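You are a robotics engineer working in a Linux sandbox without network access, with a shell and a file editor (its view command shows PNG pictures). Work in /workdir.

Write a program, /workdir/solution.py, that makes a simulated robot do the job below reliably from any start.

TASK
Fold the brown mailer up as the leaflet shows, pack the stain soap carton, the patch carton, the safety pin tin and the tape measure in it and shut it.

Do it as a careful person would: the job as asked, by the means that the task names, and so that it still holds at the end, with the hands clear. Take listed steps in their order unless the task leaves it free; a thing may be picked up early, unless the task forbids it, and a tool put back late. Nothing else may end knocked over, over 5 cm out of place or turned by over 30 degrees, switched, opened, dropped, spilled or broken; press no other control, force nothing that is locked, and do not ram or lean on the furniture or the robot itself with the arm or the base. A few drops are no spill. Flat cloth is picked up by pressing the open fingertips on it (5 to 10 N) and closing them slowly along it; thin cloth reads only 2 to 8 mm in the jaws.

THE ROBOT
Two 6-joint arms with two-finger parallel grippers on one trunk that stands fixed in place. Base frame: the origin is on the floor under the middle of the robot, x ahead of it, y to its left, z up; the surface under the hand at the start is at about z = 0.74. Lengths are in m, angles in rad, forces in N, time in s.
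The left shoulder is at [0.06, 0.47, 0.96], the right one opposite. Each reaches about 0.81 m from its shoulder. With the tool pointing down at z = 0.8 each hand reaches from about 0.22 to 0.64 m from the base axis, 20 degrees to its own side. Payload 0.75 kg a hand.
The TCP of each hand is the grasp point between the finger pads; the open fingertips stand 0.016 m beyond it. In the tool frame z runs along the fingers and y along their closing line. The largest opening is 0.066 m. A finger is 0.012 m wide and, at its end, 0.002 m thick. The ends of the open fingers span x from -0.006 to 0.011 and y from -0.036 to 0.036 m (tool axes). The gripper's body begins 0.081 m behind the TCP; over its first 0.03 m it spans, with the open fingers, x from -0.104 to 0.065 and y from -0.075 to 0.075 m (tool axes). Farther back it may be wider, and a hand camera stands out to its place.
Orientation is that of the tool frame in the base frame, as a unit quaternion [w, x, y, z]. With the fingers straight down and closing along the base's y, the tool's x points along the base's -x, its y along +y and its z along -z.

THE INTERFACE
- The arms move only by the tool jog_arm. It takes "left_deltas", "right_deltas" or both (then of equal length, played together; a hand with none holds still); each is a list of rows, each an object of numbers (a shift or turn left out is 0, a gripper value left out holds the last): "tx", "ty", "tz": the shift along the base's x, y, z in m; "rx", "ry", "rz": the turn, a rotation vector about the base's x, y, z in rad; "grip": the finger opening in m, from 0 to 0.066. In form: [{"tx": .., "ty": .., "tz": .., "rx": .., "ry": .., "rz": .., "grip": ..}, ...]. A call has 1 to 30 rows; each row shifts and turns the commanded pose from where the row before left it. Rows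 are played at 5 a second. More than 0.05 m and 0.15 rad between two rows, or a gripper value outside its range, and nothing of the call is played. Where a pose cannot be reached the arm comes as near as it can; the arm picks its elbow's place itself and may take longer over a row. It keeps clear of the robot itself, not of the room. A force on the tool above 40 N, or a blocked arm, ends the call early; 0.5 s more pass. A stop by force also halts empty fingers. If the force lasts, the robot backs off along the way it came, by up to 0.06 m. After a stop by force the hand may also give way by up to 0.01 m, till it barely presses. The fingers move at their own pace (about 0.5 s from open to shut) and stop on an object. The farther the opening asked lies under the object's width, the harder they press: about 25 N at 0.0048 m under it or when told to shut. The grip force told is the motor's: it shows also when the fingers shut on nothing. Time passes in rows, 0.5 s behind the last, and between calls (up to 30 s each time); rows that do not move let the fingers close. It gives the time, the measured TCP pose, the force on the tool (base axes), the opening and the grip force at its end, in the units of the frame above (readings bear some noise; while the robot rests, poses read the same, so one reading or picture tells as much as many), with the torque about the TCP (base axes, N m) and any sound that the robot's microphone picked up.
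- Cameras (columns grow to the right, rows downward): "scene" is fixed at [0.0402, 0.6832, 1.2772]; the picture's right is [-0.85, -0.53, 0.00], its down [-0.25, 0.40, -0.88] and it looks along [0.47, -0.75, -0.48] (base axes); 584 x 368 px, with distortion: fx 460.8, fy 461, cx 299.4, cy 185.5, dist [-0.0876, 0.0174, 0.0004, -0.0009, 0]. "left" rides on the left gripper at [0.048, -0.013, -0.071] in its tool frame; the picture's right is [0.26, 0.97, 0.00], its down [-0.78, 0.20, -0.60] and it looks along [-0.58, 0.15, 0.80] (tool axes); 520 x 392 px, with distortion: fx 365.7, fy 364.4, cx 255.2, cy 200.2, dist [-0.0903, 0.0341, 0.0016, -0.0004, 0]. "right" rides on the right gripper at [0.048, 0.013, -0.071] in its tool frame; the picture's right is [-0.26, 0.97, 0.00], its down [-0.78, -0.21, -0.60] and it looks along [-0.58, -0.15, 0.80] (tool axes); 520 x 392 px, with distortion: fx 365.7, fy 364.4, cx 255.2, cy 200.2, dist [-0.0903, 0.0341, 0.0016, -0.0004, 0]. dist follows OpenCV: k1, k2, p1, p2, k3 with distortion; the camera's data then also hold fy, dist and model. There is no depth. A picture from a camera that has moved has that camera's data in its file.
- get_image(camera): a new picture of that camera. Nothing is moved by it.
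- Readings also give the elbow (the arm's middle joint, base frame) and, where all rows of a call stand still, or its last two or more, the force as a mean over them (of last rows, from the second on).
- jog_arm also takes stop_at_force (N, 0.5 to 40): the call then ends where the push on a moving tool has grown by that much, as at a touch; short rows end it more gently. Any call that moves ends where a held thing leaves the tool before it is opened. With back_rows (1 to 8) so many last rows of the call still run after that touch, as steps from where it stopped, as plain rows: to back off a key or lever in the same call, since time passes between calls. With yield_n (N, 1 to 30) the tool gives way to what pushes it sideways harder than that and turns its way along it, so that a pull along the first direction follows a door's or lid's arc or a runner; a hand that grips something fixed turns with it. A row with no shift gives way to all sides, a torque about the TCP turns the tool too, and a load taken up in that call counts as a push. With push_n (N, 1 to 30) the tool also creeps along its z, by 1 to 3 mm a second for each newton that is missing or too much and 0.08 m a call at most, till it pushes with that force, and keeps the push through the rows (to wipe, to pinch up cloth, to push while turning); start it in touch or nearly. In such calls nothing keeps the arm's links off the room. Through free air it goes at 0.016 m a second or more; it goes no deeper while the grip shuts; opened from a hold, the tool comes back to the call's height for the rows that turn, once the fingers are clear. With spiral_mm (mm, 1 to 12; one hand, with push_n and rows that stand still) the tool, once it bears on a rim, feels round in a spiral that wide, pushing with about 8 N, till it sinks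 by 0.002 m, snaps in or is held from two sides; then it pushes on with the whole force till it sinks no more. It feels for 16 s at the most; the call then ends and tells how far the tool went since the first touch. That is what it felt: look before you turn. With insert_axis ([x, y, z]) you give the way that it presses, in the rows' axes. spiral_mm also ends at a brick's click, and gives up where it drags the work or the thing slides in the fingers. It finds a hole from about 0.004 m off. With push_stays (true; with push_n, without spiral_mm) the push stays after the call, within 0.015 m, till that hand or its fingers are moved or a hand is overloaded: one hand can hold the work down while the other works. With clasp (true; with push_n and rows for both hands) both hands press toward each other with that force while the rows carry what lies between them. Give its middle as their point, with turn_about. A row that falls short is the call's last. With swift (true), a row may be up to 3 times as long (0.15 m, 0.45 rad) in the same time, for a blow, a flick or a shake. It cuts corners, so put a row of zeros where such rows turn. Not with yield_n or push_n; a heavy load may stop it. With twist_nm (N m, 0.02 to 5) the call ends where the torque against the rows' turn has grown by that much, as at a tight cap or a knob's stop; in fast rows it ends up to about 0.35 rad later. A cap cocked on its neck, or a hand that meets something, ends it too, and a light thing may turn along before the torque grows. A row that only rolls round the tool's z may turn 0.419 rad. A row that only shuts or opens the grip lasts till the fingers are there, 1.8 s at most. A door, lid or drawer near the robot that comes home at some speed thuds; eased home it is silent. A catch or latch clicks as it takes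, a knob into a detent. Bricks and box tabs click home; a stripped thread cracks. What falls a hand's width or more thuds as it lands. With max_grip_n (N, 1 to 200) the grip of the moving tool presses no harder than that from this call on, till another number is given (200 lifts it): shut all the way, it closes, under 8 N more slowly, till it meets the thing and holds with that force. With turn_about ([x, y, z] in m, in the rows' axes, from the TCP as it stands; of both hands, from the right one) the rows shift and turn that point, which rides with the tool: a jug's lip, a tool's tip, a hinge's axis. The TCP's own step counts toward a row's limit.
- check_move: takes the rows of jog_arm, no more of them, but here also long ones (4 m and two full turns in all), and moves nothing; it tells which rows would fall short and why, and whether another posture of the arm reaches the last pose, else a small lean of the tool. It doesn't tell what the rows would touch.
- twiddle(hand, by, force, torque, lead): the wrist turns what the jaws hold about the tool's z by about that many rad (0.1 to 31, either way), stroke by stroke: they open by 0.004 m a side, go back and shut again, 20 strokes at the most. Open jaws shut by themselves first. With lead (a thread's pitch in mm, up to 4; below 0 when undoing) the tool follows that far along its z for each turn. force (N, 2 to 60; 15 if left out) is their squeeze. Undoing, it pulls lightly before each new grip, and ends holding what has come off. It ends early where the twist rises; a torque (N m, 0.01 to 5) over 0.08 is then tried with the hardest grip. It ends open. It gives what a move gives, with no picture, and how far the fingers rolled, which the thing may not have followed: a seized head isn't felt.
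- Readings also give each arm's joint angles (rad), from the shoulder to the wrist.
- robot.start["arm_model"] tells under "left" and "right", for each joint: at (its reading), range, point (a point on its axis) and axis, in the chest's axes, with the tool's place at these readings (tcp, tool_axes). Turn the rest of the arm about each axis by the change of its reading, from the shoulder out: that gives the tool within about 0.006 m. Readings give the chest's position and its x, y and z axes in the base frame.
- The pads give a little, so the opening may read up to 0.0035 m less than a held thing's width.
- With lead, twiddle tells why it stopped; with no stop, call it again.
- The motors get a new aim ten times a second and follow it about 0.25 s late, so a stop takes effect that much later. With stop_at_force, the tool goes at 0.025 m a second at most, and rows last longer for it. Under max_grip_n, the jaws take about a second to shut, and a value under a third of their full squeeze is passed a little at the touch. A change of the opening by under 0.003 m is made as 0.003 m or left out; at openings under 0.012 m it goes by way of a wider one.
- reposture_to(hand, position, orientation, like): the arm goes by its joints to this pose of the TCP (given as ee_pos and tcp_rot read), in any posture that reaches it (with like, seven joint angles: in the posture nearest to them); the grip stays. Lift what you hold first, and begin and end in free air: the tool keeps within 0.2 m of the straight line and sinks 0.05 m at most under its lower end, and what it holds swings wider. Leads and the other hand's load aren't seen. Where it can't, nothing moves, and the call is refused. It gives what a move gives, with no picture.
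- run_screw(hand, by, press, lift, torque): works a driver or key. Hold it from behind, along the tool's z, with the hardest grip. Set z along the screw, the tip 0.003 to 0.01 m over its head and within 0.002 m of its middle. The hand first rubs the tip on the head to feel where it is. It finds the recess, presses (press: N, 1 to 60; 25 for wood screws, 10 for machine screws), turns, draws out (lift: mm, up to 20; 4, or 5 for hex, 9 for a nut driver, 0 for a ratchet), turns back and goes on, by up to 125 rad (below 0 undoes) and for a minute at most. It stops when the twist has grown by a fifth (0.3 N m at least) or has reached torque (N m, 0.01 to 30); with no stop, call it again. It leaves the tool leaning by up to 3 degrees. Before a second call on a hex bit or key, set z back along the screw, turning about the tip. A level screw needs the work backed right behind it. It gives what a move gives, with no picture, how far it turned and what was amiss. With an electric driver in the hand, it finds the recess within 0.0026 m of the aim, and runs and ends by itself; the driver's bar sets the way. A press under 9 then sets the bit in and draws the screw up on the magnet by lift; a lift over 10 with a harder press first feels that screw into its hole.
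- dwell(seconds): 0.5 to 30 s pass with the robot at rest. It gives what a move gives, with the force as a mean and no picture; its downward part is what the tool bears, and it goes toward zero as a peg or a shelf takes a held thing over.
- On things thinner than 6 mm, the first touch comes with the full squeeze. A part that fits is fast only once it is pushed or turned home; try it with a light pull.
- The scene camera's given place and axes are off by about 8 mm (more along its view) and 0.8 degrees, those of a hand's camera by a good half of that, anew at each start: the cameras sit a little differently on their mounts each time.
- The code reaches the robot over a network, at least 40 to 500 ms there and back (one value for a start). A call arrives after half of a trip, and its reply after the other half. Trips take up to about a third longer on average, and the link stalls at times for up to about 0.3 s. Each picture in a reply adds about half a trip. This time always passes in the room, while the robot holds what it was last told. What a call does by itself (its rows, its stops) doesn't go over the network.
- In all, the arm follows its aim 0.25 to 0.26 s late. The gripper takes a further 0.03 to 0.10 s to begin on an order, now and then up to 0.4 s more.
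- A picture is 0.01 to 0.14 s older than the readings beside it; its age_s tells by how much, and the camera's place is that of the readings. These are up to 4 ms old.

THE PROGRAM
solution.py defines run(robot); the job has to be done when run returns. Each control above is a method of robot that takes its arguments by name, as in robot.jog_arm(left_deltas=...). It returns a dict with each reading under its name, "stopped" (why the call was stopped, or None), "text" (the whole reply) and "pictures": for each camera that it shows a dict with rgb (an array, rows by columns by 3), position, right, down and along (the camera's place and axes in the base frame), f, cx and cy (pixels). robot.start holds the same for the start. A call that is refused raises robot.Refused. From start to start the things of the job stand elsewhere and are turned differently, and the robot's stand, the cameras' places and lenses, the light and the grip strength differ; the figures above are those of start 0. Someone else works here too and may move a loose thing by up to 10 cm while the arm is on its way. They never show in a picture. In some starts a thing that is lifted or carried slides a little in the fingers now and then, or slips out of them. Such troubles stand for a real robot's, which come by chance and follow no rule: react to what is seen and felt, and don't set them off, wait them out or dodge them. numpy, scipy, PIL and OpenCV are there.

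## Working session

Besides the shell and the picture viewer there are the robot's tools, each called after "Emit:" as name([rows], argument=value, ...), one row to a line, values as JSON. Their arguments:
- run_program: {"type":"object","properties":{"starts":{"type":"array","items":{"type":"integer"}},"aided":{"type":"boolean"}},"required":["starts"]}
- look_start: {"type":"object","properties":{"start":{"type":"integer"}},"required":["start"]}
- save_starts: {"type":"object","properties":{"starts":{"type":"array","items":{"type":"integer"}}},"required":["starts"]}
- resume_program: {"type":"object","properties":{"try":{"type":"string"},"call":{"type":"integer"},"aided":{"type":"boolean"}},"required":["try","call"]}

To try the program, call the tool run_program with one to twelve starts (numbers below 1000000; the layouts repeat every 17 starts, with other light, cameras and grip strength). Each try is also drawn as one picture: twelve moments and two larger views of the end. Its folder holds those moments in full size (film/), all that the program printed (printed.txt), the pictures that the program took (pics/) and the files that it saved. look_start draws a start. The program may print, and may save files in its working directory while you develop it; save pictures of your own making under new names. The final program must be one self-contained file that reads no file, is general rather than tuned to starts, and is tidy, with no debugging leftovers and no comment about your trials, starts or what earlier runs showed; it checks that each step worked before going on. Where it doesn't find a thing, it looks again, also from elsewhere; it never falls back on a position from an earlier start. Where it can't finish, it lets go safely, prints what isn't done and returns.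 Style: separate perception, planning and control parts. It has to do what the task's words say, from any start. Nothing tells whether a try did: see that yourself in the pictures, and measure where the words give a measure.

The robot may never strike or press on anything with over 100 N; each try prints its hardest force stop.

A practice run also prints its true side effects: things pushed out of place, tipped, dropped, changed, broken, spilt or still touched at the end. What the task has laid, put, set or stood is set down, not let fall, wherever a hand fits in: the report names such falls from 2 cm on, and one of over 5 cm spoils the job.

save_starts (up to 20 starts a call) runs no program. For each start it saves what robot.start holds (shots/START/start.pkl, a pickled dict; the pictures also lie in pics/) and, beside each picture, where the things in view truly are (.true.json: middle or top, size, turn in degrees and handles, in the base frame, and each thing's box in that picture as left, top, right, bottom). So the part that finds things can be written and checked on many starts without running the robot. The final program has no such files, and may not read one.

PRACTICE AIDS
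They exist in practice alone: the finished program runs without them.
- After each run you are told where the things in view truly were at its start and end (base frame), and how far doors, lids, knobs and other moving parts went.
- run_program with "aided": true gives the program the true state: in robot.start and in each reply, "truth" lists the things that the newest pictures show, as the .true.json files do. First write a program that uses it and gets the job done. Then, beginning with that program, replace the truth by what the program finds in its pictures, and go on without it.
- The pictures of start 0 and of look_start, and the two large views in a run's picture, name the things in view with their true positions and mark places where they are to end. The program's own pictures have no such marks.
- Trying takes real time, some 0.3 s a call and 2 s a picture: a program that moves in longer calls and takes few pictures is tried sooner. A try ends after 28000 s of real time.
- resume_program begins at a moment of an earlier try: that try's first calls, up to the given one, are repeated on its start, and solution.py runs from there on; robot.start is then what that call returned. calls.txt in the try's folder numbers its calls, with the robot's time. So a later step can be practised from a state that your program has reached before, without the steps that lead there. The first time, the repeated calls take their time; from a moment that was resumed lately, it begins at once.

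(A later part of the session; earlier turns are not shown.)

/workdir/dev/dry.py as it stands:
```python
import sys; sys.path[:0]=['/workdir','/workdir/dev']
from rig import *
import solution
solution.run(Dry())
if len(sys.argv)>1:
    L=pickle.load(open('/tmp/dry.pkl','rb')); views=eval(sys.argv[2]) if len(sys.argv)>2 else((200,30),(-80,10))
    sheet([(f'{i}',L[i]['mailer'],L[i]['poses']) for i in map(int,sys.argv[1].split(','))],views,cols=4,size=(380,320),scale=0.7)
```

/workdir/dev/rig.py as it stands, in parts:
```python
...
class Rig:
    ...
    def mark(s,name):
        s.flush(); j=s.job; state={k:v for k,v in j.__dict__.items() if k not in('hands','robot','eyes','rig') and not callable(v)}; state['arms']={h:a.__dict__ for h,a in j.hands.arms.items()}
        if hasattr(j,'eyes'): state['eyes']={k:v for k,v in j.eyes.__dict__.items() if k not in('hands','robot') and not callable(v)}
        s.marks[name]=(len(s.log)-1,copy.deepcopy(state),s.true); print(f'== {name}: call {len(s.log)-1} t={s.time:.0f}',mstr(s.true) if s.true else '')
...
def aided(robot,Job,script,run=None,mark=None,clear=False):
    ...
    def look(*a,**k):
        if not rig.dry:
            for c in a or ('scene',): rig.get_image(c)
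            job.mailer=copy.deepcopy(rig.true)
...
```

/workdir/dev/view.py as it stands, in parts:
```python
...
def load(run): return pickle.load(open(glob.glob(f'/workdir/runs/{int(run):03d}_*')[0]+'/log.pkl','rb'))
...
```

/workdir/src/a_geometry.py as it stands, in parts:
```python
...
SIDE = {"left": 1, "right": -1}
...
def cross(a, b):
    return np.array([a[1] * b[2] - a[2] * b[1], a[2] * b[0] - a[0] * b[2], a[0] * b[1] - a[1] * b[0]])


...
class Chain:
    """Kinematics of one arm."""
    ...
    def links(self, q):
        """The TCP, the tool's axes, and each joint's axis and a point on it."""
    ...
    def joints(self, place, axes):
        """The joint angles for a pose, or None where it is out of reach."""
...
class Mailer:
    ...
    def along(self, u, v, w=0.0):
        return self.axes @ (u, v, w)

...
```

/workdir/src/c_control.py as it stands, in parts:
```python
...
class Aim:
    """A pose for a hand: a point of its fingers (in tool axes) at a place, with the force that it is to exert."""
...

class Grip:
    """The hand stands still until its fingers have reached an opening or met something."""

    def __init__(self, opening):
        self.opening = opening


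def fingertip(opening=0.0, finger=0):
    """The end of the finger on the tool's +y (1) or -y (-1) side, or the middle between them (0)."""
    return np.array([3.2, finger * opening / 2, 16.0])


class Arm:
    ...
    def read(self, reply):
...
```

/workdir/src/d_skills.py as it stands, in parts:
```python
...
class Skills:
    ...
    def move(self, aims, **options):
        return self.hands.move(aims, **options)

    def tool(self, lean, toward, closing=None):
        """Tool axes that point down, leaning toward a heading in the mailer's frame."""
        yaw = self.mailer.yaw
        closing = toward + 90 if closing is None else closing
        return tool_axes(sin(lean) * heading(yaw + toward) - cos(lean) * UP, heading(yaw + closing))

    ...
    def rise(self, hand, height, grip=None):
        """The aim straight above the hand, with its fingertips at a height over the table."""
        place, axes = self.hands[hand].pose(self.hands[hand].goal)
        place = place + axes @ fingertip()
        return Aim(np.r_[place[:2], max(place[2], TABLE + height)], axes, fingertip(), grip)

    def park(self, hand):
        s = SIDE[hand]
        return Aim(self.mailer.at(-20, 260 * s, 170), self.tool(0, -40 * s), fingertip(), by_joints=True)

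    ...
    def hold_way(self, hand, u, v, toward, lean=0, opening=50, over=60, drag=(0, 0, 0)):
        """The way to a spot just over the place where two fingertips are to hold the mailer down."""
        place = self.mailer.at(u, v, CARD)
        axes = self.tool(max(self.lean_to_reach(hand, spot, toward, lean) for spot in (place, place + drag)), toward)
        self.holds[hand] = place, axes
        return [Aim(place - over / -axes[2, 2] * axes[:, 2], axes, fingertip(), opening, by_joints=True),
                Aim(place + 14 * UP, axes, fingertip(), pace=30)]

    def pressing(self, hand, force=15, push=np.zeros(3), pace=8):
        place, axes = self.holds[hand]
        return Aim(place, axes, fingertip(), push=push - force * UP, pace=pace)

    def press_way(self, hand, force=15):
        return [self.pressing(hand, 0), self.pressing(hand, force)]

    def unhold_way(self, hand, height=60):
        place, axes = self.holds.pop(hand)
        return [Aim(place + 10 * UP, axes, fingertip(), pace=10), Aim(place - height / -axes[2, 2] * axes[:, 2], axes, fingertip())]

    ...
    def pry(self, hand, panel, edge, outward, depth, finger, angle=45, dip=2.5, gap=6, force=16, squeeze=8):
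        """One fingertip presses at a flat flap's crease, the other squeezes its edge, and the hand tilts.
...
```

Emit:
resume_program(try="runs/022_start0", call=7, aided=true)

```text
start 0: the program ran to its end; ended at 80 s after 25 calls; force stops 0; side effects: kit mailer left side is still touched; picture: runs/030_start0/film.png
truly, at the start (base frame, m): brown mailer middle [0.346, -0.151, 0.741], turned -104.0 degrees; stain soap carton middle [0.353, 0.232, 0.757], turned 0.0 degrees; brown mailer inside top [0.35, -0.152, 0.743], turned -104.0 degrees; patch carton middle [0.475, 0.148, 0.756], turned 0.0 degrees; safety pin tin middle [0.353, 0.148, 0.757], turned -90.0 degrees; tape measure middle [0.477, 0.232, 0.756], turned 0.0 degrees; brown mailer front wall middle [0.251, -0.127, 0.741], turned to 0.0 degrees (shut 90.0, open 0.0); brown mailer left outer wall middle [0.379, -0.02, 0.741], turned to 0.0 degrees (shut 90.0, open 0.0); brown mailer back wall middle [0.441, -0.174, 0.741], turned to -0.0 degrees (shut 90.0, open 0.0); brown mailer left front ear middle [0.283, -0.002, 0.741], turned to -0.0 degrees (shut 90.0, open 0.0); brown mailer left wall top middle [0.387, 0.014, 0.741], turned to 0.0 degrees (shut 90.0, open 0.0); brown mailer left back ear middle [0.471, -0.048, 0.741], turned to 0.0 degrees (shut 90.0, open 0.0); brown mailer left inner wall middle [0.395, 0.047, 0.741], turned to 0.0 degrees (shut 90.0, open 0.0); brown mailer right outer wall middle [0.314, -0.282, 0.741], turned to 0.0 degrees (shut 90.0, open 0.0); brown mailer right back ear middle [0.409, -0.3, 0.741], turned to 0.0 degrees (shut 90.0, open 0.0); brown mailer right wall top middle [0.305, -0.316, 0.741], turned to 0.0 degrees (shut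 90.0, open 0.0)
truly, at the end (base frame, m): brown mailer middle [0.383, -0.203, 0.741], turned -91.0 degrees; stain soap carton middle [0.353, 0.232, 0.757], turned 0.0 degrees; brown mailer inside top [0.387, -0.203, 0.743], turned -91.0 degrees; patch carton middle [0.475, 0.148, 0.756], turned 0.0 degrees; safety pin tin middle [0.353, 0.148, 0.757], turned -90.0 degrees; tape measure middle [0.477, 0.232, 0.756], turned 0.0 degrees; brown mailer left wall top middle [0.386, -0.033, 0.742], turned to 1.3 degrees (shut 90.0, open 0.0); brown mailer left outer wall middle [0.385, -0.068, 0.741], turned to -0.0 degrees (shut 90.0, open 0.0); brown mailer left inner wall middle [0.387, 0.001, 0.742], turned to -0.0 degrees (shut 90.0, open 0.0); brown mailer left back ear middle [0.458, -0.074, 0.771], turned to -1.3 degrees (shut 90.0, open 0.0); brown mailer right lid wing middle [0.465, -0.32, 0.87], turned to -1.5 degrees (shut 90.0, open 0.0); brown mailer left front ear middle [0.291, -0.071, 0.753], turned to 0.8 degrees (shut 90.0, open 0.0); brown mailer right back ear middle [0.453, -0.334, 0.771], turned to -1.1 degrees (shut 90.0, open 0.0); brown mailer left lid wing middle [0.469, -0.089, 0.87], turned to -0.1 degrees (shut 90.0, open 0.0); brown mailer right inner wall middle [0.379, -0.407, 0.742], turned to 0.0 degrees (shut 90.0, open 0.0); brown mailer right wall top middle [0.38, -0.373, 0.742], turned to 0.0 degrees (shut 90.0, open 0.0)
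truly, parts that move: brown mailer front wall turns from 90 (shut) to 0 (open) degrees: 0 at the start, 0 to 47.6 on the way, 22.3 at the end; brown mailer left outer wall turns from 90 (shut) to 0 (open) degrees: 0 at the start, -1.3 to 0.8 on the way, -0 at the end; brown mailer back wall turns from 90 (shut) to 0 (open) degrees: -0 at the start, -0 to 142.1 on the way, 80.3 at the end; brown mailer left front ear turns from 90 (shut) to 0 (open) degrees: -0 at the start, -0 to 0.9 on the way, 0.8 at the end; brown mailer left wall top turns from 90 (shut) to 0 (open) degrees: 0 at the start, 0 to 1.7 on the way, 1.3 at the end; brown mailer left back ear turns from 90 (shut) to 0 (open) degrees: 0 at the start, -12.7 to 0 on the way, -1.3 at the end; brown mailer left inner wall turns from 90 (shut) to 0 (open) degrees: 0 at the start, 0 to 0 on the way, -0 at the end; brown mailer right outer wall turns from 90 (shut) to 0 (open) degrees: 0 at the start, 0 to 0.3 on the way, 0.3 at the end
8 pry R 209,-126,2 e-1,-4,0 F3,2,12 o62 |   
9 pry R 209,-120,2 e-2,-1,0 F-0,-0,7 o49 g6 | @313,-185,-4.1   
10 pry R 209,-110,23 e-1,1,3 F-1,-2,11 o47 g7 | @312,-184,-4.5 rw=47  
11 pry R 206,-122,78 e-3,-2,0 F-1,-0,-2 o62 | @312,-186,-4.3 rw=20  
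13 raise_lid L -10,59,3 e0,-1,-0 F-1,4,7 o50 | R 206,-151,55 e-3,-20,18 F4,-0,-2 o56 |   
14 raise_lid L -10,59,3 e0,-1,-0 F-2,2,7 o50 | R 210,-132,36 e-0,-0,-1 F-3,0,1 o56 |   
15 raise_lid R 210,-119,25 e-1,1,-2 F-4,-1,4 o2 | rw=38  
16 raise_lid R 83,-127,144 e0,-1,-1 F3,1,-4 o2 | @309,-187,-6.1 B=77 L=11 rw=-1  
17 raise_lid R 171,-126,100 e-2,-1,-1 F-2,-1,4 o2 | @310,-187,-5.2 B=39 L=2 rw=9  
18 raise_lid L -14,78,64 e2,-2,1 F4,-8,-1 o50 |   
19 raise_lid R 171,-126,101 e-2,1,-1 F-4,1,2 o2 | @386,-199,-0.9   
== carried: call 20 t=48 @387,-199,-0.9 B=40 L=3 rw=9
21 crease_fro L -108,38,3 e-3,-2,-0 F1,1,8 o20 |   
22 crease_fro R 122,-113,246 e-1,1,-2 F3,4,-4 o2 | @299,-181,-17.7 tilt49 F=48 B=49 L=1 rw=-0  
23 crease_fro R 147,-118,192 e-2,-1,-1 F-3,-1,1 o2 | @353,-196,-6.3 tilt24 F=24 B=44 rw=4  
24 crease_fro L -72,74,92 e2,-1,-1 F3,-5,-2 o20 | @349,-194,-6.2 tilt24   
25 crease_fro R 174,-126,97 e-3,-0,0 F-4,-0,3 o2 | @384,-201,-1.1 F=22 B=38 rw=10  
== front: call 26 t=61 @384,-201,-1.2 F=22 B=38 L=1 rw=10
27 overfold_b L -1,157,4 e-1,-1,1 F-2,4,11 o66 |   
28 overfold_b R -53,-127,76 e4,1,4 F3,2,6 o2 | @382,-201,-1.6 F=23 B=139 L=20 lbe=-9 lo=-1 lt=2 lw=-3 rbe=-4 rw=-10  
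29 overfold_b R -54,-127,74 e2,1,3 F3,3,5 o2 | B=142 L=17 lbe=-13 lo=-0 rbe=-13  
31 overfold_b R 76,-188,145 e-2,-1,0 F-2,1,2 o40 | @383,-203,-1.0 B=80 L=4 lw=-0 rbe=-1 rw=-2  
== back: call 32 t=80 @383,-203,-1.0 F=22 B=80 L=4 lbe=-13 lt=1 rbe=-1 rw=-2
```

```bash
cd /workdir
cat >> src/e_steps.py <<'E'

    def pry_side_walls(self):
        self.move({"left": self.unhold_way("left", 80) + [self.park("left")], "right": [self.over("right", -35, -200, 100)]}, free=HANDS)
        self.pry("right", "right inner", (-38, -232.4), -90, 59.3, -1)
        self.move({"right": [self.over("right", -45, -100, 100), self.over("right", -45, 100, 100)]})
        self.pry("right", "left inner", (-38, 232.4), 90, 59.3, 1)
        self.look()

    def overfold_front_wall(self):
        def aim(fold, reach, lean, opening, forward=0, up=0, **how):
            axes = self.tool(lean, 0, 0)
            edge = self.mailer.but({"front": fold}).on("front", -WALL_U - reach, -50, 0)
            return Aim(edge + self.mailer.along(forward, 0, up), axes, fingertip(opening, -1), opening, **how)

        def on_edge(fold, forward, **how):
            return aim(fold, WALL_HEIGHT, 10, 58, forward + 2.5, -15, **how)
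        start = self.mailer.folds["front"]
        self.move({"right": [self.over("right", -60, -50, 90), aim(start, WALL_HEIGHT, 10, 58, -10, 50, by_joints=True), on_edge(start, -9)]}, free=["right"])
        self.move({"left": self.hold_way("left", 20, 70, -90, 30, 50, 70) + self.press_way("left")})
        self.move({"right": [on_edge(fold, 4, pace=8) for fold in (start, 35, 50)] + [on_edge(70, 3, pace=15), aim(90, 50, 10, 50)]
                   + [aim(fold, 50, 12, 30) for fold in (110, 130, 147)]}, pace=20, wait=1)
        self.move({"right": []}, wait=2.4)
        self.look()
        self.move({"right": [aim(125, 56, 12, 30), aim(105, 62, 10, 30, up=10), aim(90, 62, 10, 30, -10, 35)]}, pace=20, free=["right"])
        self.mailer.folds["front"] = 84
        self.look()

    def fold_ears(self, hand):
        s = SIDE[hand]
        for wall, end in (("back", 1), ("front", -1)):
            ear = f"{hand} {wall} ear"

            def aim(fold, reach=42, off=0, **how):
                place = self.mailer.but({ear: fold}).on(ear, end * (WALL_U + 28), s * (EAR_V + reach), -3 - off)
                slew = np.interp(fold, (0, 90, 160), (-15, 0, 24))
                return Aim(place, self.tool(58, -s * (90 - end * slew)), fingertip(), 0, **how)
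            self.move({hand: [self.over(hand, end * 20, s * 220, 110), aim(0, 90, 14, by_joints=True), aim(0, off=12)]}, free=[hand])
            self.move({hand: [aim(fold) for fold in (0, 30, 60, 90, 115, 140, 160)]}, pace=22, wait=2.4)
            self.look()
            self.move({hand: [aim(125), aim(95), aim(90, off=60)]}, pace=30, free=[hand])
            self.mailer.folds[ear] = 92
        self.look()
E
python3 - <<'E'
s=open('/workdir/src/d_skills.py').read()
s=s.replace("    def park(self, hand):",'''    def over(self, hand, u, v, w):
        return Aim(self.mailer.at(u, v, w), self.tool(0, 0), fingertip(), by_joints=True)

    def park(self, hand):''')
s=s.replace("self.mailer.at(-20, 260 * s, 170), self.tool(0, -40 * s)","self.mailer.at(-20, 400 * s, 170), self.tool(0, -40 * s)")
open('/workdir/src/d_skills.py','w').write(s)
E
cat > solution.py <<'E'
import sys; sys.path[:0]=['/workdir/src','/workdir/dev']
from rig import *
from e_steps import *
def script(j,rig):
    j.mailer.folds['left back ear']=0
    j.pry_side_walls(); rig.mark('pried')
    j.overfold_front_wall(); rig.mark('front')
    j.fold_ears('right'); rig.mark('ears')
def run(robot): aided(robot,Job,script,30,'back')
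E
python3 dev/dry.py
```

```text
33 pry_side_w L -20,400,170 o66 | R -35,-200,100 o40 | lbe=0  
34 pry R -38,-205,2 o66 |   
35 pry R -38,-201,2 o42 |   
36 pry R -38,-195,18 o42 |   
37 pry R -38,-209,78 o66 |   
38 pry_side_w R -45,100,100 o66 | ri=20  
39 pry R -38,205,3 o66 |   
40 pry R -38,201,3 o42 |   
41 pry R -38,195,19 o42 |   
42 pry R -38,209,79 o66 |   
== pried: call 42 t=30 @383,-203,-1.0 F=22 B=80 L=4 lbe=-13 lt=1 rbe=-1 rw=-2
43 overfold_f R -103,-50,14 o58 | li=20 r.rail~beam:8@21 
44 overfold_f L 20,70,3 o50 |  r.rail~beam:8@0 l.rail~lw:-12@13 
45 overfold_f R -11,-50,33 o30 |  l.rail~lw:-7@0 r.fing-1~F:-4@2 
46 overfold_f R -11,-50,33 o30 |  l.rail~lw:-7@0 
47 overfold_f R -63,-50,101 o30 |  l.rail~lw:-7@0 
== front: call 47 t=50 @383,-203,-1.0 F=22 B=80 L=4 lbe=-13 lt=1 rbe=-1 rw=-2
48 fold_ears R 87,-142,26 o0 | F=84 l.rail~lw:-7@0 
49 fold_ears R 87,-142,26 o0 |  l.rail~lw:-7@0 
50 fold_ears R 53,-62,32 o0 |  l.rail~lw:-7@0 r.fing+1~rbe:-6@0 r.fing-1~rbe:-6@1 r.cam~ri:3@3 
51 fold_ears R 30,-165,36 o0 |  l.rail~lw:-7@0 
12)]}, free=[hand])
    ~~~~~~~~~^^^^^^^^^^^^^^^^^^^^^^^^^^^^^^^^^^^^^^^^^^^^^^^^^^^^^^^^^^^^^^^^^^^^^^^^^^^^^^^^^^^^^^^^^^^^^^^^^^^^^^^^^^^^^^^^
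  File "/workdir/src/d_skills.py", line 14, in move
    return self.hands.move(aims, **options)
           ~~~~~~~~~~~~~~~^^^^^^^^^^^^^^^^^
  File "/workdir/src/c_control.py", line 144, in move
    rows = {hand: self.arms[hand].rows(way, pace, twist) for hand, way in aims.items()}
                  ~~~~~~~~~~~~~~~~~~~~^^^^^^^^^^^^^^^^^^
  File "/workdir/src/c_control.py", line 101, in rows
    first, last, push = self.goal, self.readings_for(aim.place, aim.axes), self.push
                                   ~~~~~~~~~~~~~~~~~^^^^^^^^^^^^^^^^^^^^^
  File "/workdir/src/c_control.py", line 90, in readings_for
    raise Trouble(f"the {self.hand} hand cannot reach {np.round(place)}")
c_control.Trouble: the right hand cannot reach [ 288. -403.  779.]
```

```bash
cd /workdir && python3 - <<'E'
s=open('/workdir/src/e_steps.py').read()
s=s.replace('self.hold_way("left", 20, 70, -90, 30, 50, 70)','self.hold_way("left", 34, 62, -68, 30, 32, 70)')
s=s.replace('-WALL_U - reach, -50, 0)','-WALL_U - reach, -45, 0)')
i=s.index("    def fold_ears")
s=s[:i]+'''    def fold_ears(self, hand):
        s = SIDE[hand]
        for wall, end, lean, height in (("back", 1, 52, 30), ("front", -1, 25, 35)):
            ear = f"{hand} {wall} ear"

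            def aim(fold, reach=40, off=0, up=0, **how):
                place = self.mailer.but({ear: fold}).on(ear, end * (WALL_U + height), s * (EAR_V + reach), -6 - off)
                slew = np.interp(fold, (0, 90, 160), (-15, 0, 24))
                return Aim(place + up * UP, self.tool(lean, -s * (90 - end * slew)), fingertip(), 0, **how)
            self.move({hand: [aim(0, 40 + 50 * (end > 0), 14, 40 + 10 * (end < 0), by_joints=True), aim(0, off=12)]}, free=[hand])
            self.move({hand: [aim(fold) for fold in (0, 30, 60, 90, 115, 140, 160)]}, pace=22, wait=2.4)
            self.look()
            self.move({hand: [aim(125), aim(95), aim(90, off=25, up=20), aim(90, off=70, up=70)]}, pace=30, free=[hand])
            self.mailer.folds[ear] = 92
        self.look()
'''
open('/workdir/src/e_steps.py','w').write(s)
E
python3 dev/dry.py | tail -15
```

```text
== pried: call 42 t=30 @383,-203,-1.0 F=22 B=80 L=4 lbe=-13 lt=1 rbe=-1 rw=-2
43 overfold_f R -103,-45,14 o58 | li=20 r.rail~beam:8@22 
44 overfold_f L 34,62,3 o32 |  r.rail~beam:8@0 l.rail~lw:-5@10 
45 overfold_f R -11,-45,33 o30 |  l.rail~lw:-1@0 r.fing-1~F:-4@2 
46 overfold_f R -11,-45,33 o30 |  l.rail~lw:-1@0 
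47 overfold_f R -63,-45,101 o30 |  l.rail~lw:-1@0 
== front: call 47 t=49 @383,-203,-1.0 F=22 B=80 L=4 lbe=-13 lt=1 rbe=-1 rw=-2
48 fold_ears R 91,-140,28 o0 | F=84 l.rail~lw:-1@0 r.d405~rw:-21@14 r.mount~rw:-7@18 r.body~rw:-3@23 
49 fold_ears R 91,-140,28 o0 |  l.rail~lw:-1@0 
50 fold_ears R 51,-65,35 o0 |  l.rail~lw:-1@0 r.fing+1~rbe:-6@0 r.fing-1~rbe:-3@1 r.rail~rw:3@8 
51 fold_ears R 32,-178,108 o0 |  l.rail~lw:-1@0 
52 fold_ears R -90,-140,34 o0 | rbe=92 l.rail~lw:-1@0 
53 fold_ears R -50,-65,38 o0 |  l.rail~lw:-1@0 r.fing-1~rfe:-5@0 
54 fold_ears R -30,-178,110 o0 |  l.rail~lw:-1@0 
== ears: call 54 t=77 @383,-203,-1.0 F=22 B=80 L=4 lbe=-13 lt=1 rbe=-1 rw=-2
```

```bash
cd /workdir && python3 - <<'E'
s=open('/workdir/src/c_control.py').read()
s=s.replace('''

class Grip:''','''
    def drawn_back(self, distance, by_joints=True):
        """The same aim, further back along the fingers."""
        return Aim(self.place - distance * self.axes[:, 2], self.axes, grip=self.grip, by_joints=by_joints)


class Grip:''',1)
open('/workdir/src/c_control.py','w').write(s)
s=open('/workdir/src/e_steps.py').read()
s=s.replace('self.hold_way("left", 34, 62, -68, 30, 32, 70)','self.hold_way("left", 32, 64, -62, 36, 32, 70)')
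s=s.replace('[aim(0, 40 + 50 * (end > 0), 14, 40 + 10 * (end < 0), by_joints=True), aim(0, off=12)]','[aim(0, off=12).drawn_back(90), aim(0, off=12)]')
s=s.replace('("back", 1, 52, 30)','("back", 1, 55, 30)')
s=s.replace('''        s = SIDE[hand]
        for wall''','''        s = SIDE[hand]
        self.move({hand: [self.over(hand, -50, s * 230, 110)]})
        for wall''')
open('/workdir/src/e_steps.py','w').write(s)
E
python3 dev/dry.py | tail -14
```

```text
43 overfold_f R -103,-45,14 o58 | li=20 r.rail~beam:8@22 
44 overfold_f L 32,64,3 o32 |  r.rail~beam:8@0 l.rail~lw:0@11 
45 overfold_f R -11,-45,33 o30 |  l.rail~lw:3@0 r.fing-1~F:-4@2 
46 overfold_f R -11,-45,33 o30 |  l.rail~lw:3@0 
47 overfold_f R -63,-45,101 o30 |  l.rail~lw:3@0 
== front: call 47 t=49 @383,-203,-1.0 F=22 B=80 L=4 lbe=-13 lt=1 rbe=-1 rw=-2
48 fold_ears R -50,-230,110 o30 | F=84 l.rail~lw:3@0 
49 fold_ears R 91,-140,28 o0 |  l.rail~lw:3@0 
50 fold_ears R 51,-65,35 o0 |  l.rail~lw:3@0 r.fing+1~rbe:-6@0 r.fing-1~rbe:-3@1 
51 fold_ears R 32,-178,108 o0 |  l.rail~lw:3@0 
52 fold_ears R -90,-140,34 o0 | rbe=92 l.rail~lw:3@0 
53 fold_ears R -50,-65,38 o0 |  l.rail~lw:3@0 r.fing-1~rfe:-5@0 
54 fold_ears R -30,-178,110 o0 |  l.rail~lw:3@0 
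== ears: call 54 t=77 @383,-203,-1.0 F=22 B=80 L=4 lbe=-13 lt=1 rbe=-1 rw=-2
```

Emit:
resume_program(try="runs/030_start0", call=32, aided=true)

```text
start 0: the program ran to its end; ended at 135 s after 19 calls; force stops 0; side effects: kit mailer is still touched; picture: runs/031_start0/film.png
truly, at the start (base frame, m): brown mailer middle [0.346, -0.151, 0.741], turned -104.0 degrees; stain soap carton middle [0.353, 0.232, 0.757], turned 0.0 degrees; brown mailer inside top [0.35, -0.152, 0.743], turned -104.0 degrees; patch carton middle [0.475, 0.148, 0.756], turned 0.0 degrees; safety pin tin middle [0.353, 0.148, 0.757], turned -90.0 degrees; tape measure middle [0.477, 0.232, 0.756], turned 0.0 degrees; brown mailer front wall middle [0.251, -0.127, 0.741], turned to 0.0 degrees (shut 90.0, open 0.0); brown mailer left outer wall middle [0.379, -0.02, 0.741], turned to 0.0 degrees (shut 90.0, open 0.0); brown mailer back wall middle [0.441, -0.174, 0.741], turned to -0.0 degrees (shut 90.0, open 0.0); brown mailer left front ear middle [0.283, -0.002, 0.741], turned to -0.0 degrees (shut 90.0, open 0.0); brown mailer left wall top middle [0.387, 0.014, 0.741], turned to 0.0 degrees (shut 90.0, open 0.0); brown mailer left back ear middle [0.471, -0.048, 0.741], turned to 0.0 degrees (shut 90.0, open 0.0); brown mailer left inner wall middle [0.395, 0.047, 0.741], turned to 0.0 degrees (shut 90.0, open 0.0); brown mailer right outer wall middle [0.314, -0.282, 0.741], turned to 0.0 degrees (shut 90.0, open 0.0); brown mailer right back ear middle [0.409, -0.3, 0.741], turned to 0.0 degrees (shut 90.0, open 0.0); brown mailer right wall top middle [0.305, -0.316, 0.741], turned to 0.0 degrees (shut 90.0, open 0.0)
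truly, at the end (base frame, m): brown mailer middle [0.452, -0.209, 0.741], turned -59.0 degrees; stain soap carton middle [0.353, 0.232, 0.757], turned 0.0 degrees; patch carton middle [0.475, 0.148, 0.756], turned 0.0 degrees; safety pin tin middle [0.353, 0.148, 0.757], turned -90.0 degrees; tape measure middle [0.477, 0.232, 0.756], turned 0.0 degrees; brown mailer left outer wall middle [0.382, -0.093, 0.742], turned to 0.3 degrees (shut 90.0, open 0.0); brown mailer left back ear middle [0.45, -0.059, 0.77], turned to -1.3 degrees (shut 90.0, open 0.0); brown mailer left wall top middle [0.364, -0.063, 0.742], turned to -0.1 degrees (shut 90.0, open 0.0); brown mailer back wall middle [0.517, -0.17, 0.772], turned to 73.5 degrees (shut 90.0, open 0.0); brown mailer right inner wall middle [0.557, -0.382, 0.75], turned to 17.3 degrees (shut 90.0, open 0.0); brown mailer left inner wall middle [0.346, -0.034, 0.742], turned to 0.1 degrees (shut 90.0, open 0.0); brown mailer left lid wing middle [0.476, -0.059, 0.867], turned to -0.1 degrees (shut 90.0, open 0.0); brown mailer right wall top middle [0.54, -0.354, 0.742], turned to -0.7 degrees (shut 90.0, open 0.0); brown mailer lid middle [0.536, -0.158, 0.865], turned to 4.7 degrees (shut 90.0, open 0.0); brown mailer right outer wall middle [0.522, -0.324, 0.742], turned to 0.1 degrees (shut 90.0, open 0.0); brown mailer right back ear middle [0.584, -0.281, 0.77], turned to -1.1 degrees (shut 90.0, open 0.0)
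truly, parts that move: brown mailer front wall turns from 90 (shut) to 0 (open) degrees: 0 at the start, 0 to 71.9 on the way, 71.9 at the end; brown mailer left outer wall turns from 90 (shut) to 0 (open) degrees: 0 at the start, -1.3 to 0.8 on the way, 0.3 at the end; brown mailer back wall turns from 90 (shut) to 0 (open) degrees: -0 at the start, -0 to 80.3 on the way, 73.5 at the end; brown mailer left front ear turns from 90 (shut) to 0 (open) degrees: -0 at the start, -0 to 0.9 on the way, 0.8 at the end; brown mailer left wall top turns from 90 (shut) to 0 (open) degrees: 0 at the start, -0.1 to 1.7 on the way, -0.1 at the end; brown mailer left back ear turns from 90 (shut) to 0 (open) degrees: 0 at the start, -12.8 to 0 on the way, -1.3 at the end; brown mailer left inner wall turns from 90 (shut) to 0 (open) degrees: 0 at the start, 0 to 0.1 on the way, 0.1 at the end; brown mailer right outer wall turns from 90 (shut) to 0 (open) degrees: 0 at the start, 0 to 0.3 on the way, 0.1 at the end
33 pry_side_w L -19,399,171 e-2,0,1 F3,-3,-0 o66 | R -35,-201,100 e1,1,0 F4,1,-0 o40 | @383,-201,-0.7   
34 pry R -40,-206,1 e-1,1,-1 F1,1,6 o66 | lt=-0  
35 pry R -41,-204,1 e-0,-3,-0 F-0,-3,8 o62 g7 |   
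36 pry R -41,-194,26 e-1,1,2 F-2,-1,13 o61 g7 | @385,-202,-1.4 rt=5 ri=42  
37 pry R -43,-203,76 e-1,-0,-2 F-1,0,-3 o66 | rt=-1 ri=17  
38 pry_side_w R -48,99,103 e-2,-0,3 F-2,-4,-0 o66 | lt=1  
39 pry R -41,203,2 e-1,-1,-1 F-2,-3,9 o66 | lt=0  
40 pry R -41,210,2 e-1,4,-1 F3,9,7 o49 g2 | @385,-209,-0.7   
41 pry R -41,206,18 e-1,-1,-1 F2,3,6 o42 | @385,-214,-0.4   
42 pry R -39,224,78 e0,0,0 F1,-1,-2 o66 | @385,-217,-0.0   
== pried: call 43 t=109 @385,-217,-0.1 F=22 B=78 L=4 lbe=-1 rbe=-1 ri=17 rw=-2
44 overfold_f R -102,-46,16 e1,-1,2 F-1,0,2 o57 | lbe=-1  
45 overfold_f L 30,63,5 e-1,-1,2 F-1,1,10 o32 |   
46 overfold_f R -65,-31,31 e-3,-1,-2 F-7,-2,2 o35 g2 | @425,-217,14.9 F=70 B=75  
47 overfold_f R -65,-31,31 e-3,-1,-2 F-6,-2,2 o30 g2 | F=72  
49 overfold_f R -98,-19,101 e2,-0,0 F3,-0,-1 o30 | @452,-209,31.2 B=74  
== front: call 50 t=130 @452,-209,31.2 F=72 B=74 L=5 lbe=-1 rbe=-1 rt=-2 ri=17 rw=-2
51 fold_ears R -51,-231,111 e-1,-1,1 F-5,3,1 o30 |   
aim(0, off=12).drawn_back(90), aim(0, off=12)]}, free=[hand])
    ~~~~~~~~~^^^^^^^^^^^^^^^^^^^^^^^^^^^^^^^^^^^^^^^^^^^^^^^^^^^^^^^^^^^^^^^^^^^^^^
  File "/workdir/src/d_skills.py", line 14, in move
    return self.hands.move(aims, **options)
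           ~~~~~~~~~~~~~~~^^^^^^^^^^^^^^^^^
  File "/workdir/src/c_control.py", line 148, in move
    rows = {hand: self.arms[hand].rows(way, pace, twist) for hand, way in aims.items()}
                  ~~~~~~~~~~~~~~~~~~~~^^^^^^^^^^^^^^^^^^
  File "/workdir/src/c_control.py", line 105, in rows
    first, last, push = self.goal, self.readings_for(aim.place, aim.axes), self.push
                                   ~~~~~~~~~~~~~~~~~^^^^^^^^^^^^^^^^^^^^^
  File "/workdir/src/c_control.py", line 94, in readings_for
    raise Trouble(f"the {self.hand} hand cannot reach {np.round(place)}")
c_control.Trouble: the right hand cannot reach [ 666. -339.  828.]
```

```bash
cd /workdir && cat > dev/give.py <<'E'
import sys,re; sys.path[:0]=['/workdir/dev']
from view import *
np.set_printoptions(precision=4,suppress=True)
D={h:[] for h in HANDS}; seen=set()
class A0(Arm):
    def __init__(s,h): s.hand=h; s.chain=Chain(h)
for run in map(int,sys.argv[1:]):
    for e in load(run):
        if 'cmd' not in e or 'camera' in e or e['text'] in seen: continue
        seen.add(e['text']); t=e['text']
        for h in HANDS:
            c=e['cmd'][h]; q=c[-1]; a=A0(h); qc=a.chain.joints(*c[0])
            if qc is None: continue
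            m=re.search(h+r'_mean force: (.*)',t) or re.search(h+r'_wrist_force: (.*)',t); F=np.array(eval(m.group(1))); M=np.array(eval(re.search(h+r'_moment: (.*)',t).group(1)))
            p,_,ax,pt=a.chain.links(q); felt=((np.cross(p-pt,F)/1000+M)*ax).sum(1)
            D[h].append((qc-q,a.load(q),felt))
for h in HANDS:
    d,g,f=map(np.array,zip(*D[h])); print(h,len(d))
    for j in range(6):
        A=np.c_[-f[:,j],-g[:,j],np.ones(len(d))]; x=np.linalg.lstsq(A,d[:,j],rcond=None)[0]; r=d[:,j]-A@x
        print(j,'give(felt), give(grav), const',x,'rms %.4f of %.4f'%(r.std(),d[:,j].std()),'felt sd %.2f'%f[:,j].std(),'model',Arm.GIVE[j])
E
python3 dev/give.py 28 29 30 31; cat dev/ident2.py | head -20
```

```text
left 59
0 give(felt), give(grav), const [ 0.0069  0.     -0.0012] rms 0.0034 of 0.0048 felt sd 0.49 model 0.0027
1 give(felt), give(grav), const [ 0.0072  0.0029 -0.0098] rms 0.0063 of 0.0171 felt sd 2.62 model 0.0027
2 give(felt), give(grav), const [ 0.0012 -0.0176 -0.0578] rms 0.0063 of 0.0076 felt sd 1.13 model 0.0033
3 give(felt), give(grav), const [ 0.0161  0.0241 -0.0019] rms 0.0031 of 0.0038 felt sd 0.17 model 0.0135
4 give(felt), give(grav), const [-0.0005 -0.0138 -0.0071] rms 0.0041 of 0.0046 felt sd 0.48 model 0.0072
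5 give(felt), give(grav), const [ 0.0068 -1.9823 -0.0048] rms 0.0027 of 0.0035 felt sd 0.04 model 0.0135
right 59
0 give(felt), give(grav), const [0.0084 0.     0.0039] rms 0.0103 of 0.0109 felt sd 0.43 model 0.0027
1 give(felt), give(grav), const [ 0.0039 -0.0007 -0.0123] rms 0.0117 of 0.0143 felt sd 2.03 model 0.0027
2 give(felt), give(grav), const [0.0044 0.0073 0.0023] rms 0.0077 of 0.0109 felt sd 1.56 model 0.0033
3 give(felt), give(grav), const [0.0027 0.0181 0.0013] rms 0.0138 of 0.0144 felt sd 0.37 model 0.0135
4 give(felt), give(grav), const [ 0.0003 -0.0046  0.0019] rms 0.0124 of 0.0125 felt sd 0.79 model 0.0072
5 give(felt), give(grav), const [0.0404 0.0367 0.0009] rms 0.0072 of 0.0080 felt sd 0.08 model 0.0135
import sys; sys.path.insert(0,'/workdir/dev')
from calfit3 import *
log=pickle.load(open('runs/005_start0/log.pkl','rb')); XX=pickle.load(open('dev/X_0.pkl','rb'))
for h in SG:
    L=[r for t,r in log[1:] if t=='mv']; Q=np.array([q6(r,h) for r in L]); Gt=np.array([gtorque(h,q) for q in Q]); S=np.clip(np.vstack([np.zeros(6),np.diff(Q,axis=0)])/0.004,-1,1)
    def fun(x,useoff,usedrift):
        out=[]
        for k,r in enumerate(L):
            p,R=r['cmd'][h]; p=p+x[:3]+usedrift*x[30:33]*k/100; R=rv(x[33:36]*usedrift*k/100)@R@rv(x[3:6])
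            a,B=fk(h,Q[k]+x[6:12]*useoff+x[12:18]*S[k]+x[18:24]*Gt[k]+x[24:30]*S[k]*np.abs(Gt[k])); out.append(np.r_[(p-a)/0.3,logR(R@B.T)])
        return np.r_[np.ravel(out),x*0.1]
    for uo,ud in((0,0),(1,0),(1,1)):
        o=least_squares(fun,np.zeros(36),args=(uo,ud),loss='soft_l1',f_scale=0.005,max_nfev=15); x=o.x
        print(h,uo,ud,'res',1.48*np.median(np.abs(o.fun[:-36].reshape(-1,6)),0)*np.array([300]*3+[57.3]*3),'\n  t',x[:3]*1e3,'r',x[3:6]/D,'off',x[6:12]/D,'\n  fric',x[12:18],'grav',x[18:24],'fg',x[24:30],x[30:])
    print('cal',XX[h]['off']/D)
```

```bash
cd /workdir && cat > solution.py <<'E'
import sys; sys.path[:0]=['/workdir/src','/workdir/dev']
from rig import *
from e_steps import *
def script(j,rig):
    for spots in (((-20,60,-62,30),(0,-60,0,0)),((60,200,-90,10),(200,-100,60,35))):
        ways={h:j.hold_way(h,*s,opening=40) for h,s in zip(HANDS,spots)}
        if spots[0][0]<0: ways['right']=[j.rise('right',100)]+ways['right']; j.holds['left']=j.holds['left']
        j.move(ways)
        for f,p in ((0,(0,0,0)),(10,(0,0,0)),(20,(0,0,0)),(30,(0,0,0)),(30,(8,0,0)),(30,(-8,0,0)),(30,(0,8,0)),(30,(0,-8,0)),(20,(0,0,0)),(10,(0,0,0)),(0,(0,0,0))):
            j.move({h:[j.pressing(h,f,np.array(p,float))] for h in HANDS},wait=0.8)
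        j.move({h:j.unhold_way(h,80) for h in HANDS})
def run(robot): aided(robot,Job,script,22,'ready')
E
sed -i 's/((-20,60,-62,30),(0,-60,0,0))/((0,70,-62,30),(0,-80,0,0))/' solution.py; python3 dev/dry.py | grep '~'
```

```text
(no output)
```

Emit:
resume_program(try="runs/022_start0", call=7)

```text
start 0: the program ran to its end; ended at 72 s after 26 calls; force stops 0; side effects: none; picture: runs/032_start0/film.png
truly, at the start (base frame, m): brown mailer middle [0.346, -0.151, 0.741], turned -104.0 degrees; stain soap carton middle [0.353, 0.232, 0.757], turned 0.0 degrees; brown mailer inside top [0.35, -0.152, 0.743], turned -104.0 degrees; patch carton middle [0.475, 0.148, 0.756], turned 0.0 degrees; safety pin tin middle [0.353, 0.148, 0.757], turned -90.0 degrees; tape measure middle [0.477, 0.232, 0.756], turned 0.0 degrees; brown mailer front wall middle [0.251, -0.127, 0.741], turned to 0.0 degrees (shut 90.0, open 0.0); brown mailer left outer wall middle [0.379, -0.02, 0.741], turned to 0.0 degrees (shut 90.0, open 0.0); brown mailer back wall middle [0.441, -0.174, 0.741], turned to -0.0 degrees (shut 90.0, open 0.0); brown mailer left front ear middle [0.283, -0.002, 0.741], turned to -0.0 degrees (shut 90.0, open 0.0); brown mailer left wall top middle [0.387, 0.014, 0.741], turned to 0.0 degrees (shut 90.0, open 0.0); brown mailer left back ear middle [0.471, -0.048, 0.741], turned to 0.0 degrees (shut 90.0, open 0.0); brown mailer left inner wall middle [0.395, 0.047, 0.741], turned to 0.0 degrees (shut 90.0, open 0.0); brown mailer right outer wall middle [0.314, -0.282, 0.741], turned to 0.0 degrees (shut 90.0, open 0.0); brown mailer right back ear middle [0.409, -0.3, 0.741], turned to 0.0 degrees (shut 90.0, open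 0.0); brown mailer right wall top middle [0.305, -0.316, 0.741], turned to 0.0 degrees (shut 90.0, open 0.0)
truly, at the end (base frame, m): brown mailer middle [0.315, -0.185, 0.742], turned -93.0 degrees; stain soap carton middle [0.353, 0.232, 0.757], turned 0.0 degrees; patch carton middle [0.475, 0.148, 0.756], turned 0.0 degrees; safety pin tin middle [0.353, 0.148, 0.757], turned -90.0 degrees; tape measure middle [0.477, 0.232, 0.756], turned 0.0 degrees; brown mailer right lid wing middle [0.504, -0.312, 0.741], turned to 0.0 degrees (shut 90.0, open 0.0); brown mailer left inner wall middle [0.327, 0.019, 0.742], turned to 0.1 degrees (shut 90.0, open 0.0); brown mailer left wall top middle [0.325, -0.016, 0.742], turned to -0.1 degrees (shut 90.0, open 0.0); brown mailer left back ear middle [0.419, -0.061, 0.742], turned to 0.0 degrees (shut 90.0, open 0.0); brown mailer left outer wall middle [0.323, -0.05, 0.742], turned to 0.0 degrees (shut 90.0, open 0.0); brown mailer lid middle [0.509, -0.196, 0.742], turned to 0.0 degrees (shut 90.0, open 0.0); brown mailer right wall top middle [0.305, -0.355, 0.742], turned to 0.0 degrees (shut 90.0, open 0.0); brown mailer right outer wall middle [0.307, -0.32, 0.742], turned to 0.0 degrees (shut 90.0, open 0.0); goods board middle [0.415, 0.19, 0.744], turned -90.0 degrees; brown mailer left lid wing middle [0.518, -0.081, 0.742], turned to 0.0 degrees (shut 90.0, open 0.0); brown mailer back wall middle [0.413, -0.191, 0.742], turned to -0.0 degrees (shut 90.0, open 0.0)
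truly, parts that move: brown mailer front wall turns from 90 (shut) to 0 (open) degrees: 0 at the start, 0 to 0 on the way, 0 at the end; brown mailer left outer wall turns from 90 (shut) to 0 (open) degrees: 0 at the start, 0 to 0 on the way, 0 at the end; brown mailer back wall turns from 90 (shut) to 0 (open) degrees: -0 at the start, -0 to -0 on the way, -0 at the end; brown mailer left front ear turns from 90 (shut) to 0 (open) degrees: -0 at the start, -0 to -0 on the way, 0 at the end; brown mailer left wall top turns from 90 (shut) to 0 (open) degrees: 0 at the start, -0.1 to 0 on the way, -0.1 at the end; brown mailer left back ear turns from 90 (shut) to 0 (open) degrees: 0 at the start, 0 to 0 on the way, 0 at the end; brown mailer left inner wall turns from 90 (shut) to 0 (open) degrees: 0 at the start, 0 to 0.1 on the way, 0.1 at the end; brown mailer right outer wall turns from 90 (shut) to 0 (open) degrees: 0 at the start, 0 to 0 on the way, 0 at the end
8 script L -3,67,19 e-3,-3,2 F-3,6,1 o40 | R -1,-81,16 e-1,-1,-1 F2,-0,2 o40 |   
9 script L -3,65,5 e-3,-5,2 F-2,4,2 o40 | R -2,-82,2 e-2,-2,-1 F1,0,1 o40 |   
10 script L -3,65,4 e-3,-5,1 F0,-1,5 o40 | R -2,-81,2 e-2,-2,-1 F1,-0,8 o40 |   
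11 script L -3,65,3 e-3,-5,0 F0,-0,12 o40 | R -2,-82,2 e-2,-2,-1 F1,0,12 o40 |   
12 script L -2,65,3 e-3,-5,0 F-1,2,24 o40 | R -2,-82,2 e-2,-2,-1 F3,0,18 o40 |   
13 script L -3,65,3 e-3,-5,0 F-4,4,23 o40 | R -2,-82,2 e-2,-2,-1 F-3,-3,19 o40 |   
14 script L -3,65,3 e-3,-5,0 F1,0,25 o40 | R -2,-82,2 e-2,-2,-1 F5,1,25 o40 g1 |   
15 script L -3,65,3 e-3,-5,0 F-1,-1,27 o40 | R -2,-82,2 e-2,-2,-1 F-1,-4,19 o40 |   
16 script L -3,65,3 e-3,-5,0 F-1,3,20 o40 | R -2,-82,2 e-2,-2,-1 F3,5,26 o41 g2 |   
17 script L -3,65,4 e-3,-5,1 F0,-2,14 o40 | R -2,-81,2 e-2,-2,-1 F3,0,12 o40 |   
18 script L -3,65,4 e-3,-5,1 F1,-2,8 o40 | R -2,-82,2 e-2,-2,-1 F2,0,5 o40 |   
19 script L -3,65,4 e-3,-5,1 F-0,0,3 o40 | R -2,-82,2 e-2,-2,-1 F-0,-1,5 o40 |   
20 script L -25,106,85 e-4,-5,2 F2,-4,-1 o40 | R -2,-82,83 e-2,-2,-0 F-1,-1,-1 o40 |   
21 script L 60,199,19 e-0,-1,2 F-3,3,1 o40 | R 195,-103,18 e-5,-3,1 F-3,-0,2 o40 |   
22 script L 60,199,2 e-0,-1,-1 F-3,4,1 o40 | R 198,-102,7 e-2,-2,4 F-5,-2,7 o40 |   
23 script L 60,198,2 e-0,-2,-1 F2,-2,7 o40 | R 199,-101,7 e-1,-1,4 F-6,-3,13 o40 |   
24 script L 60,198,2 e-0,-2,-1 F2,-2,13 o40 | R 200,-101,7 e-1,-1,4 F-6,-3,20 o40 |   
25 script L 60,198,2 e-0,-2,-1 F1,-0,22 o40 | R 200,-101,6 e-0,-1,3 F-10,-5,32 o40 |   
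26 script L 61,198,1 e0,-2,-2 F-1,-0,21 o41 g1 | R 200,-101,6 e-0,-1,3 F-11,-4,27 o40 |   
27 script L 60,198,1 e-0,-2,-2 F5,-0,25 o39 | R 200,-101,6 e-0,-1,3 F-5,-3,30 o40 |   
28 script L 60,198,1 e0,-2,-2 F1,-3,22 o40 | R 200,-101,6 e-0,-1,3 F-7,-6,28 o40 |   
29 script L 61,198,1 e0,-2,-2 F0,4,20 o40 | R 200,-101,6 e0,-1,3 F-9,-2,32 o40 |   
30 script L 60,198,1 e0,-2,-2 F2,-1,13 o40 | R 200,-101,6 e-0,-1,3 F-8,-4,22 o40 |   
31 script L 60,198,1 e-0,-2,-2 F1,-0,8 o40 | R 200,-101,7 e0,-1,4 F-5,-3,13 o40 |   
32 script L 60,198,2 e-0,-3,-1 F-2,3,4 o40 | R 200,-100,7 e0,-0,4 F-5,-3,9 o40 |   
33 script L 62,214,83 e2,-0,-0 F3,-5,-0 o40 | R 172,-149,82 e0,-0,-1 F3,0,-2 o40 |
```

```bash
cd /workdir && cat > dev/give.py <<'E'
import sys,re; sys.path[:0]=['/workdir/dev']
from view import *
np.set_printoptions(precision=4,suppress=True)
class A0(Arm):
    def __init__(s,h): s.hand=h; s.chain=Chain(h)
L=load(32); X=[];Y=[]
for h in HANDS:
  for seg in (range(10,19),range(23,32)):
    D=[]
    for i in seg:
        e=L[i]; t=e['text']; c=e['cmd'][h]; q=c[-1]; a=A0(h); qc=a.chain.joints(*c[0])
        m=re.search(h+r'_mean force: (.*)',t); F=np.array(eval(m.group(1))); M=np.array(eval(re.search(h+r'_moment: (.*)',t).group(1)))
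        p,_,ax,pt=a.chain.links(q); felt=((np.cross(p-pt,F)/1000+M)*ax).sum(1)
        D.append((qc-q,-felt))
    d,f=map(np.array,zip(*D)); d-=d.mean(0); f-=f.mean(0); X.append(d); Y.append(f)
    print(h,'give',(d*d).sum(0)/(d*f).sum(0),'corr',(d*f).sum(0)/np.sqrt((d*d).sum(0)*(f*f).sum(0)))
d=np.vstack(X); f=np.vstack(Y); print((d*d).sum(0)/(d*f).sum(0),(d*f).sum(0)/np.sqrt((d*d).sum(0)*(f*f).sum(0)))
E
python3 dev/give.py
```

```text
left give [ 0.013   0.0042  0.0036  0.0594  0.0122 -0.0806] corr [ 0.9671  0.9824  0.9609  0.8759  0.9553 -0.4499]
left give [ 0.0083  0.0048  0.0061  0.0262  0.02   -0.4716] corr [ 0.9516  0.9801  0.8669  0.9149  0.8016 -0.0635]
right give [ 0.0123  0.0036  0.0046  0.0676  0.0107 -1.4791] corr [ 0.8798  0.9696  0.9816  0.4805  0.8941 -0.0919]
right give [ 0.0093  0.0043  0.0056  0.0723  0.0176 -2.5865] corr [ 0.9798  0.9855  0.9488  0.5108  0.8328 -0.1507]
[ 0.0103  0.0043  0.0048  0.0462  0.0142 -0.5254] [ 0.9371  0.9777  0.926   0.6999  0.8623 -0.1476]
```

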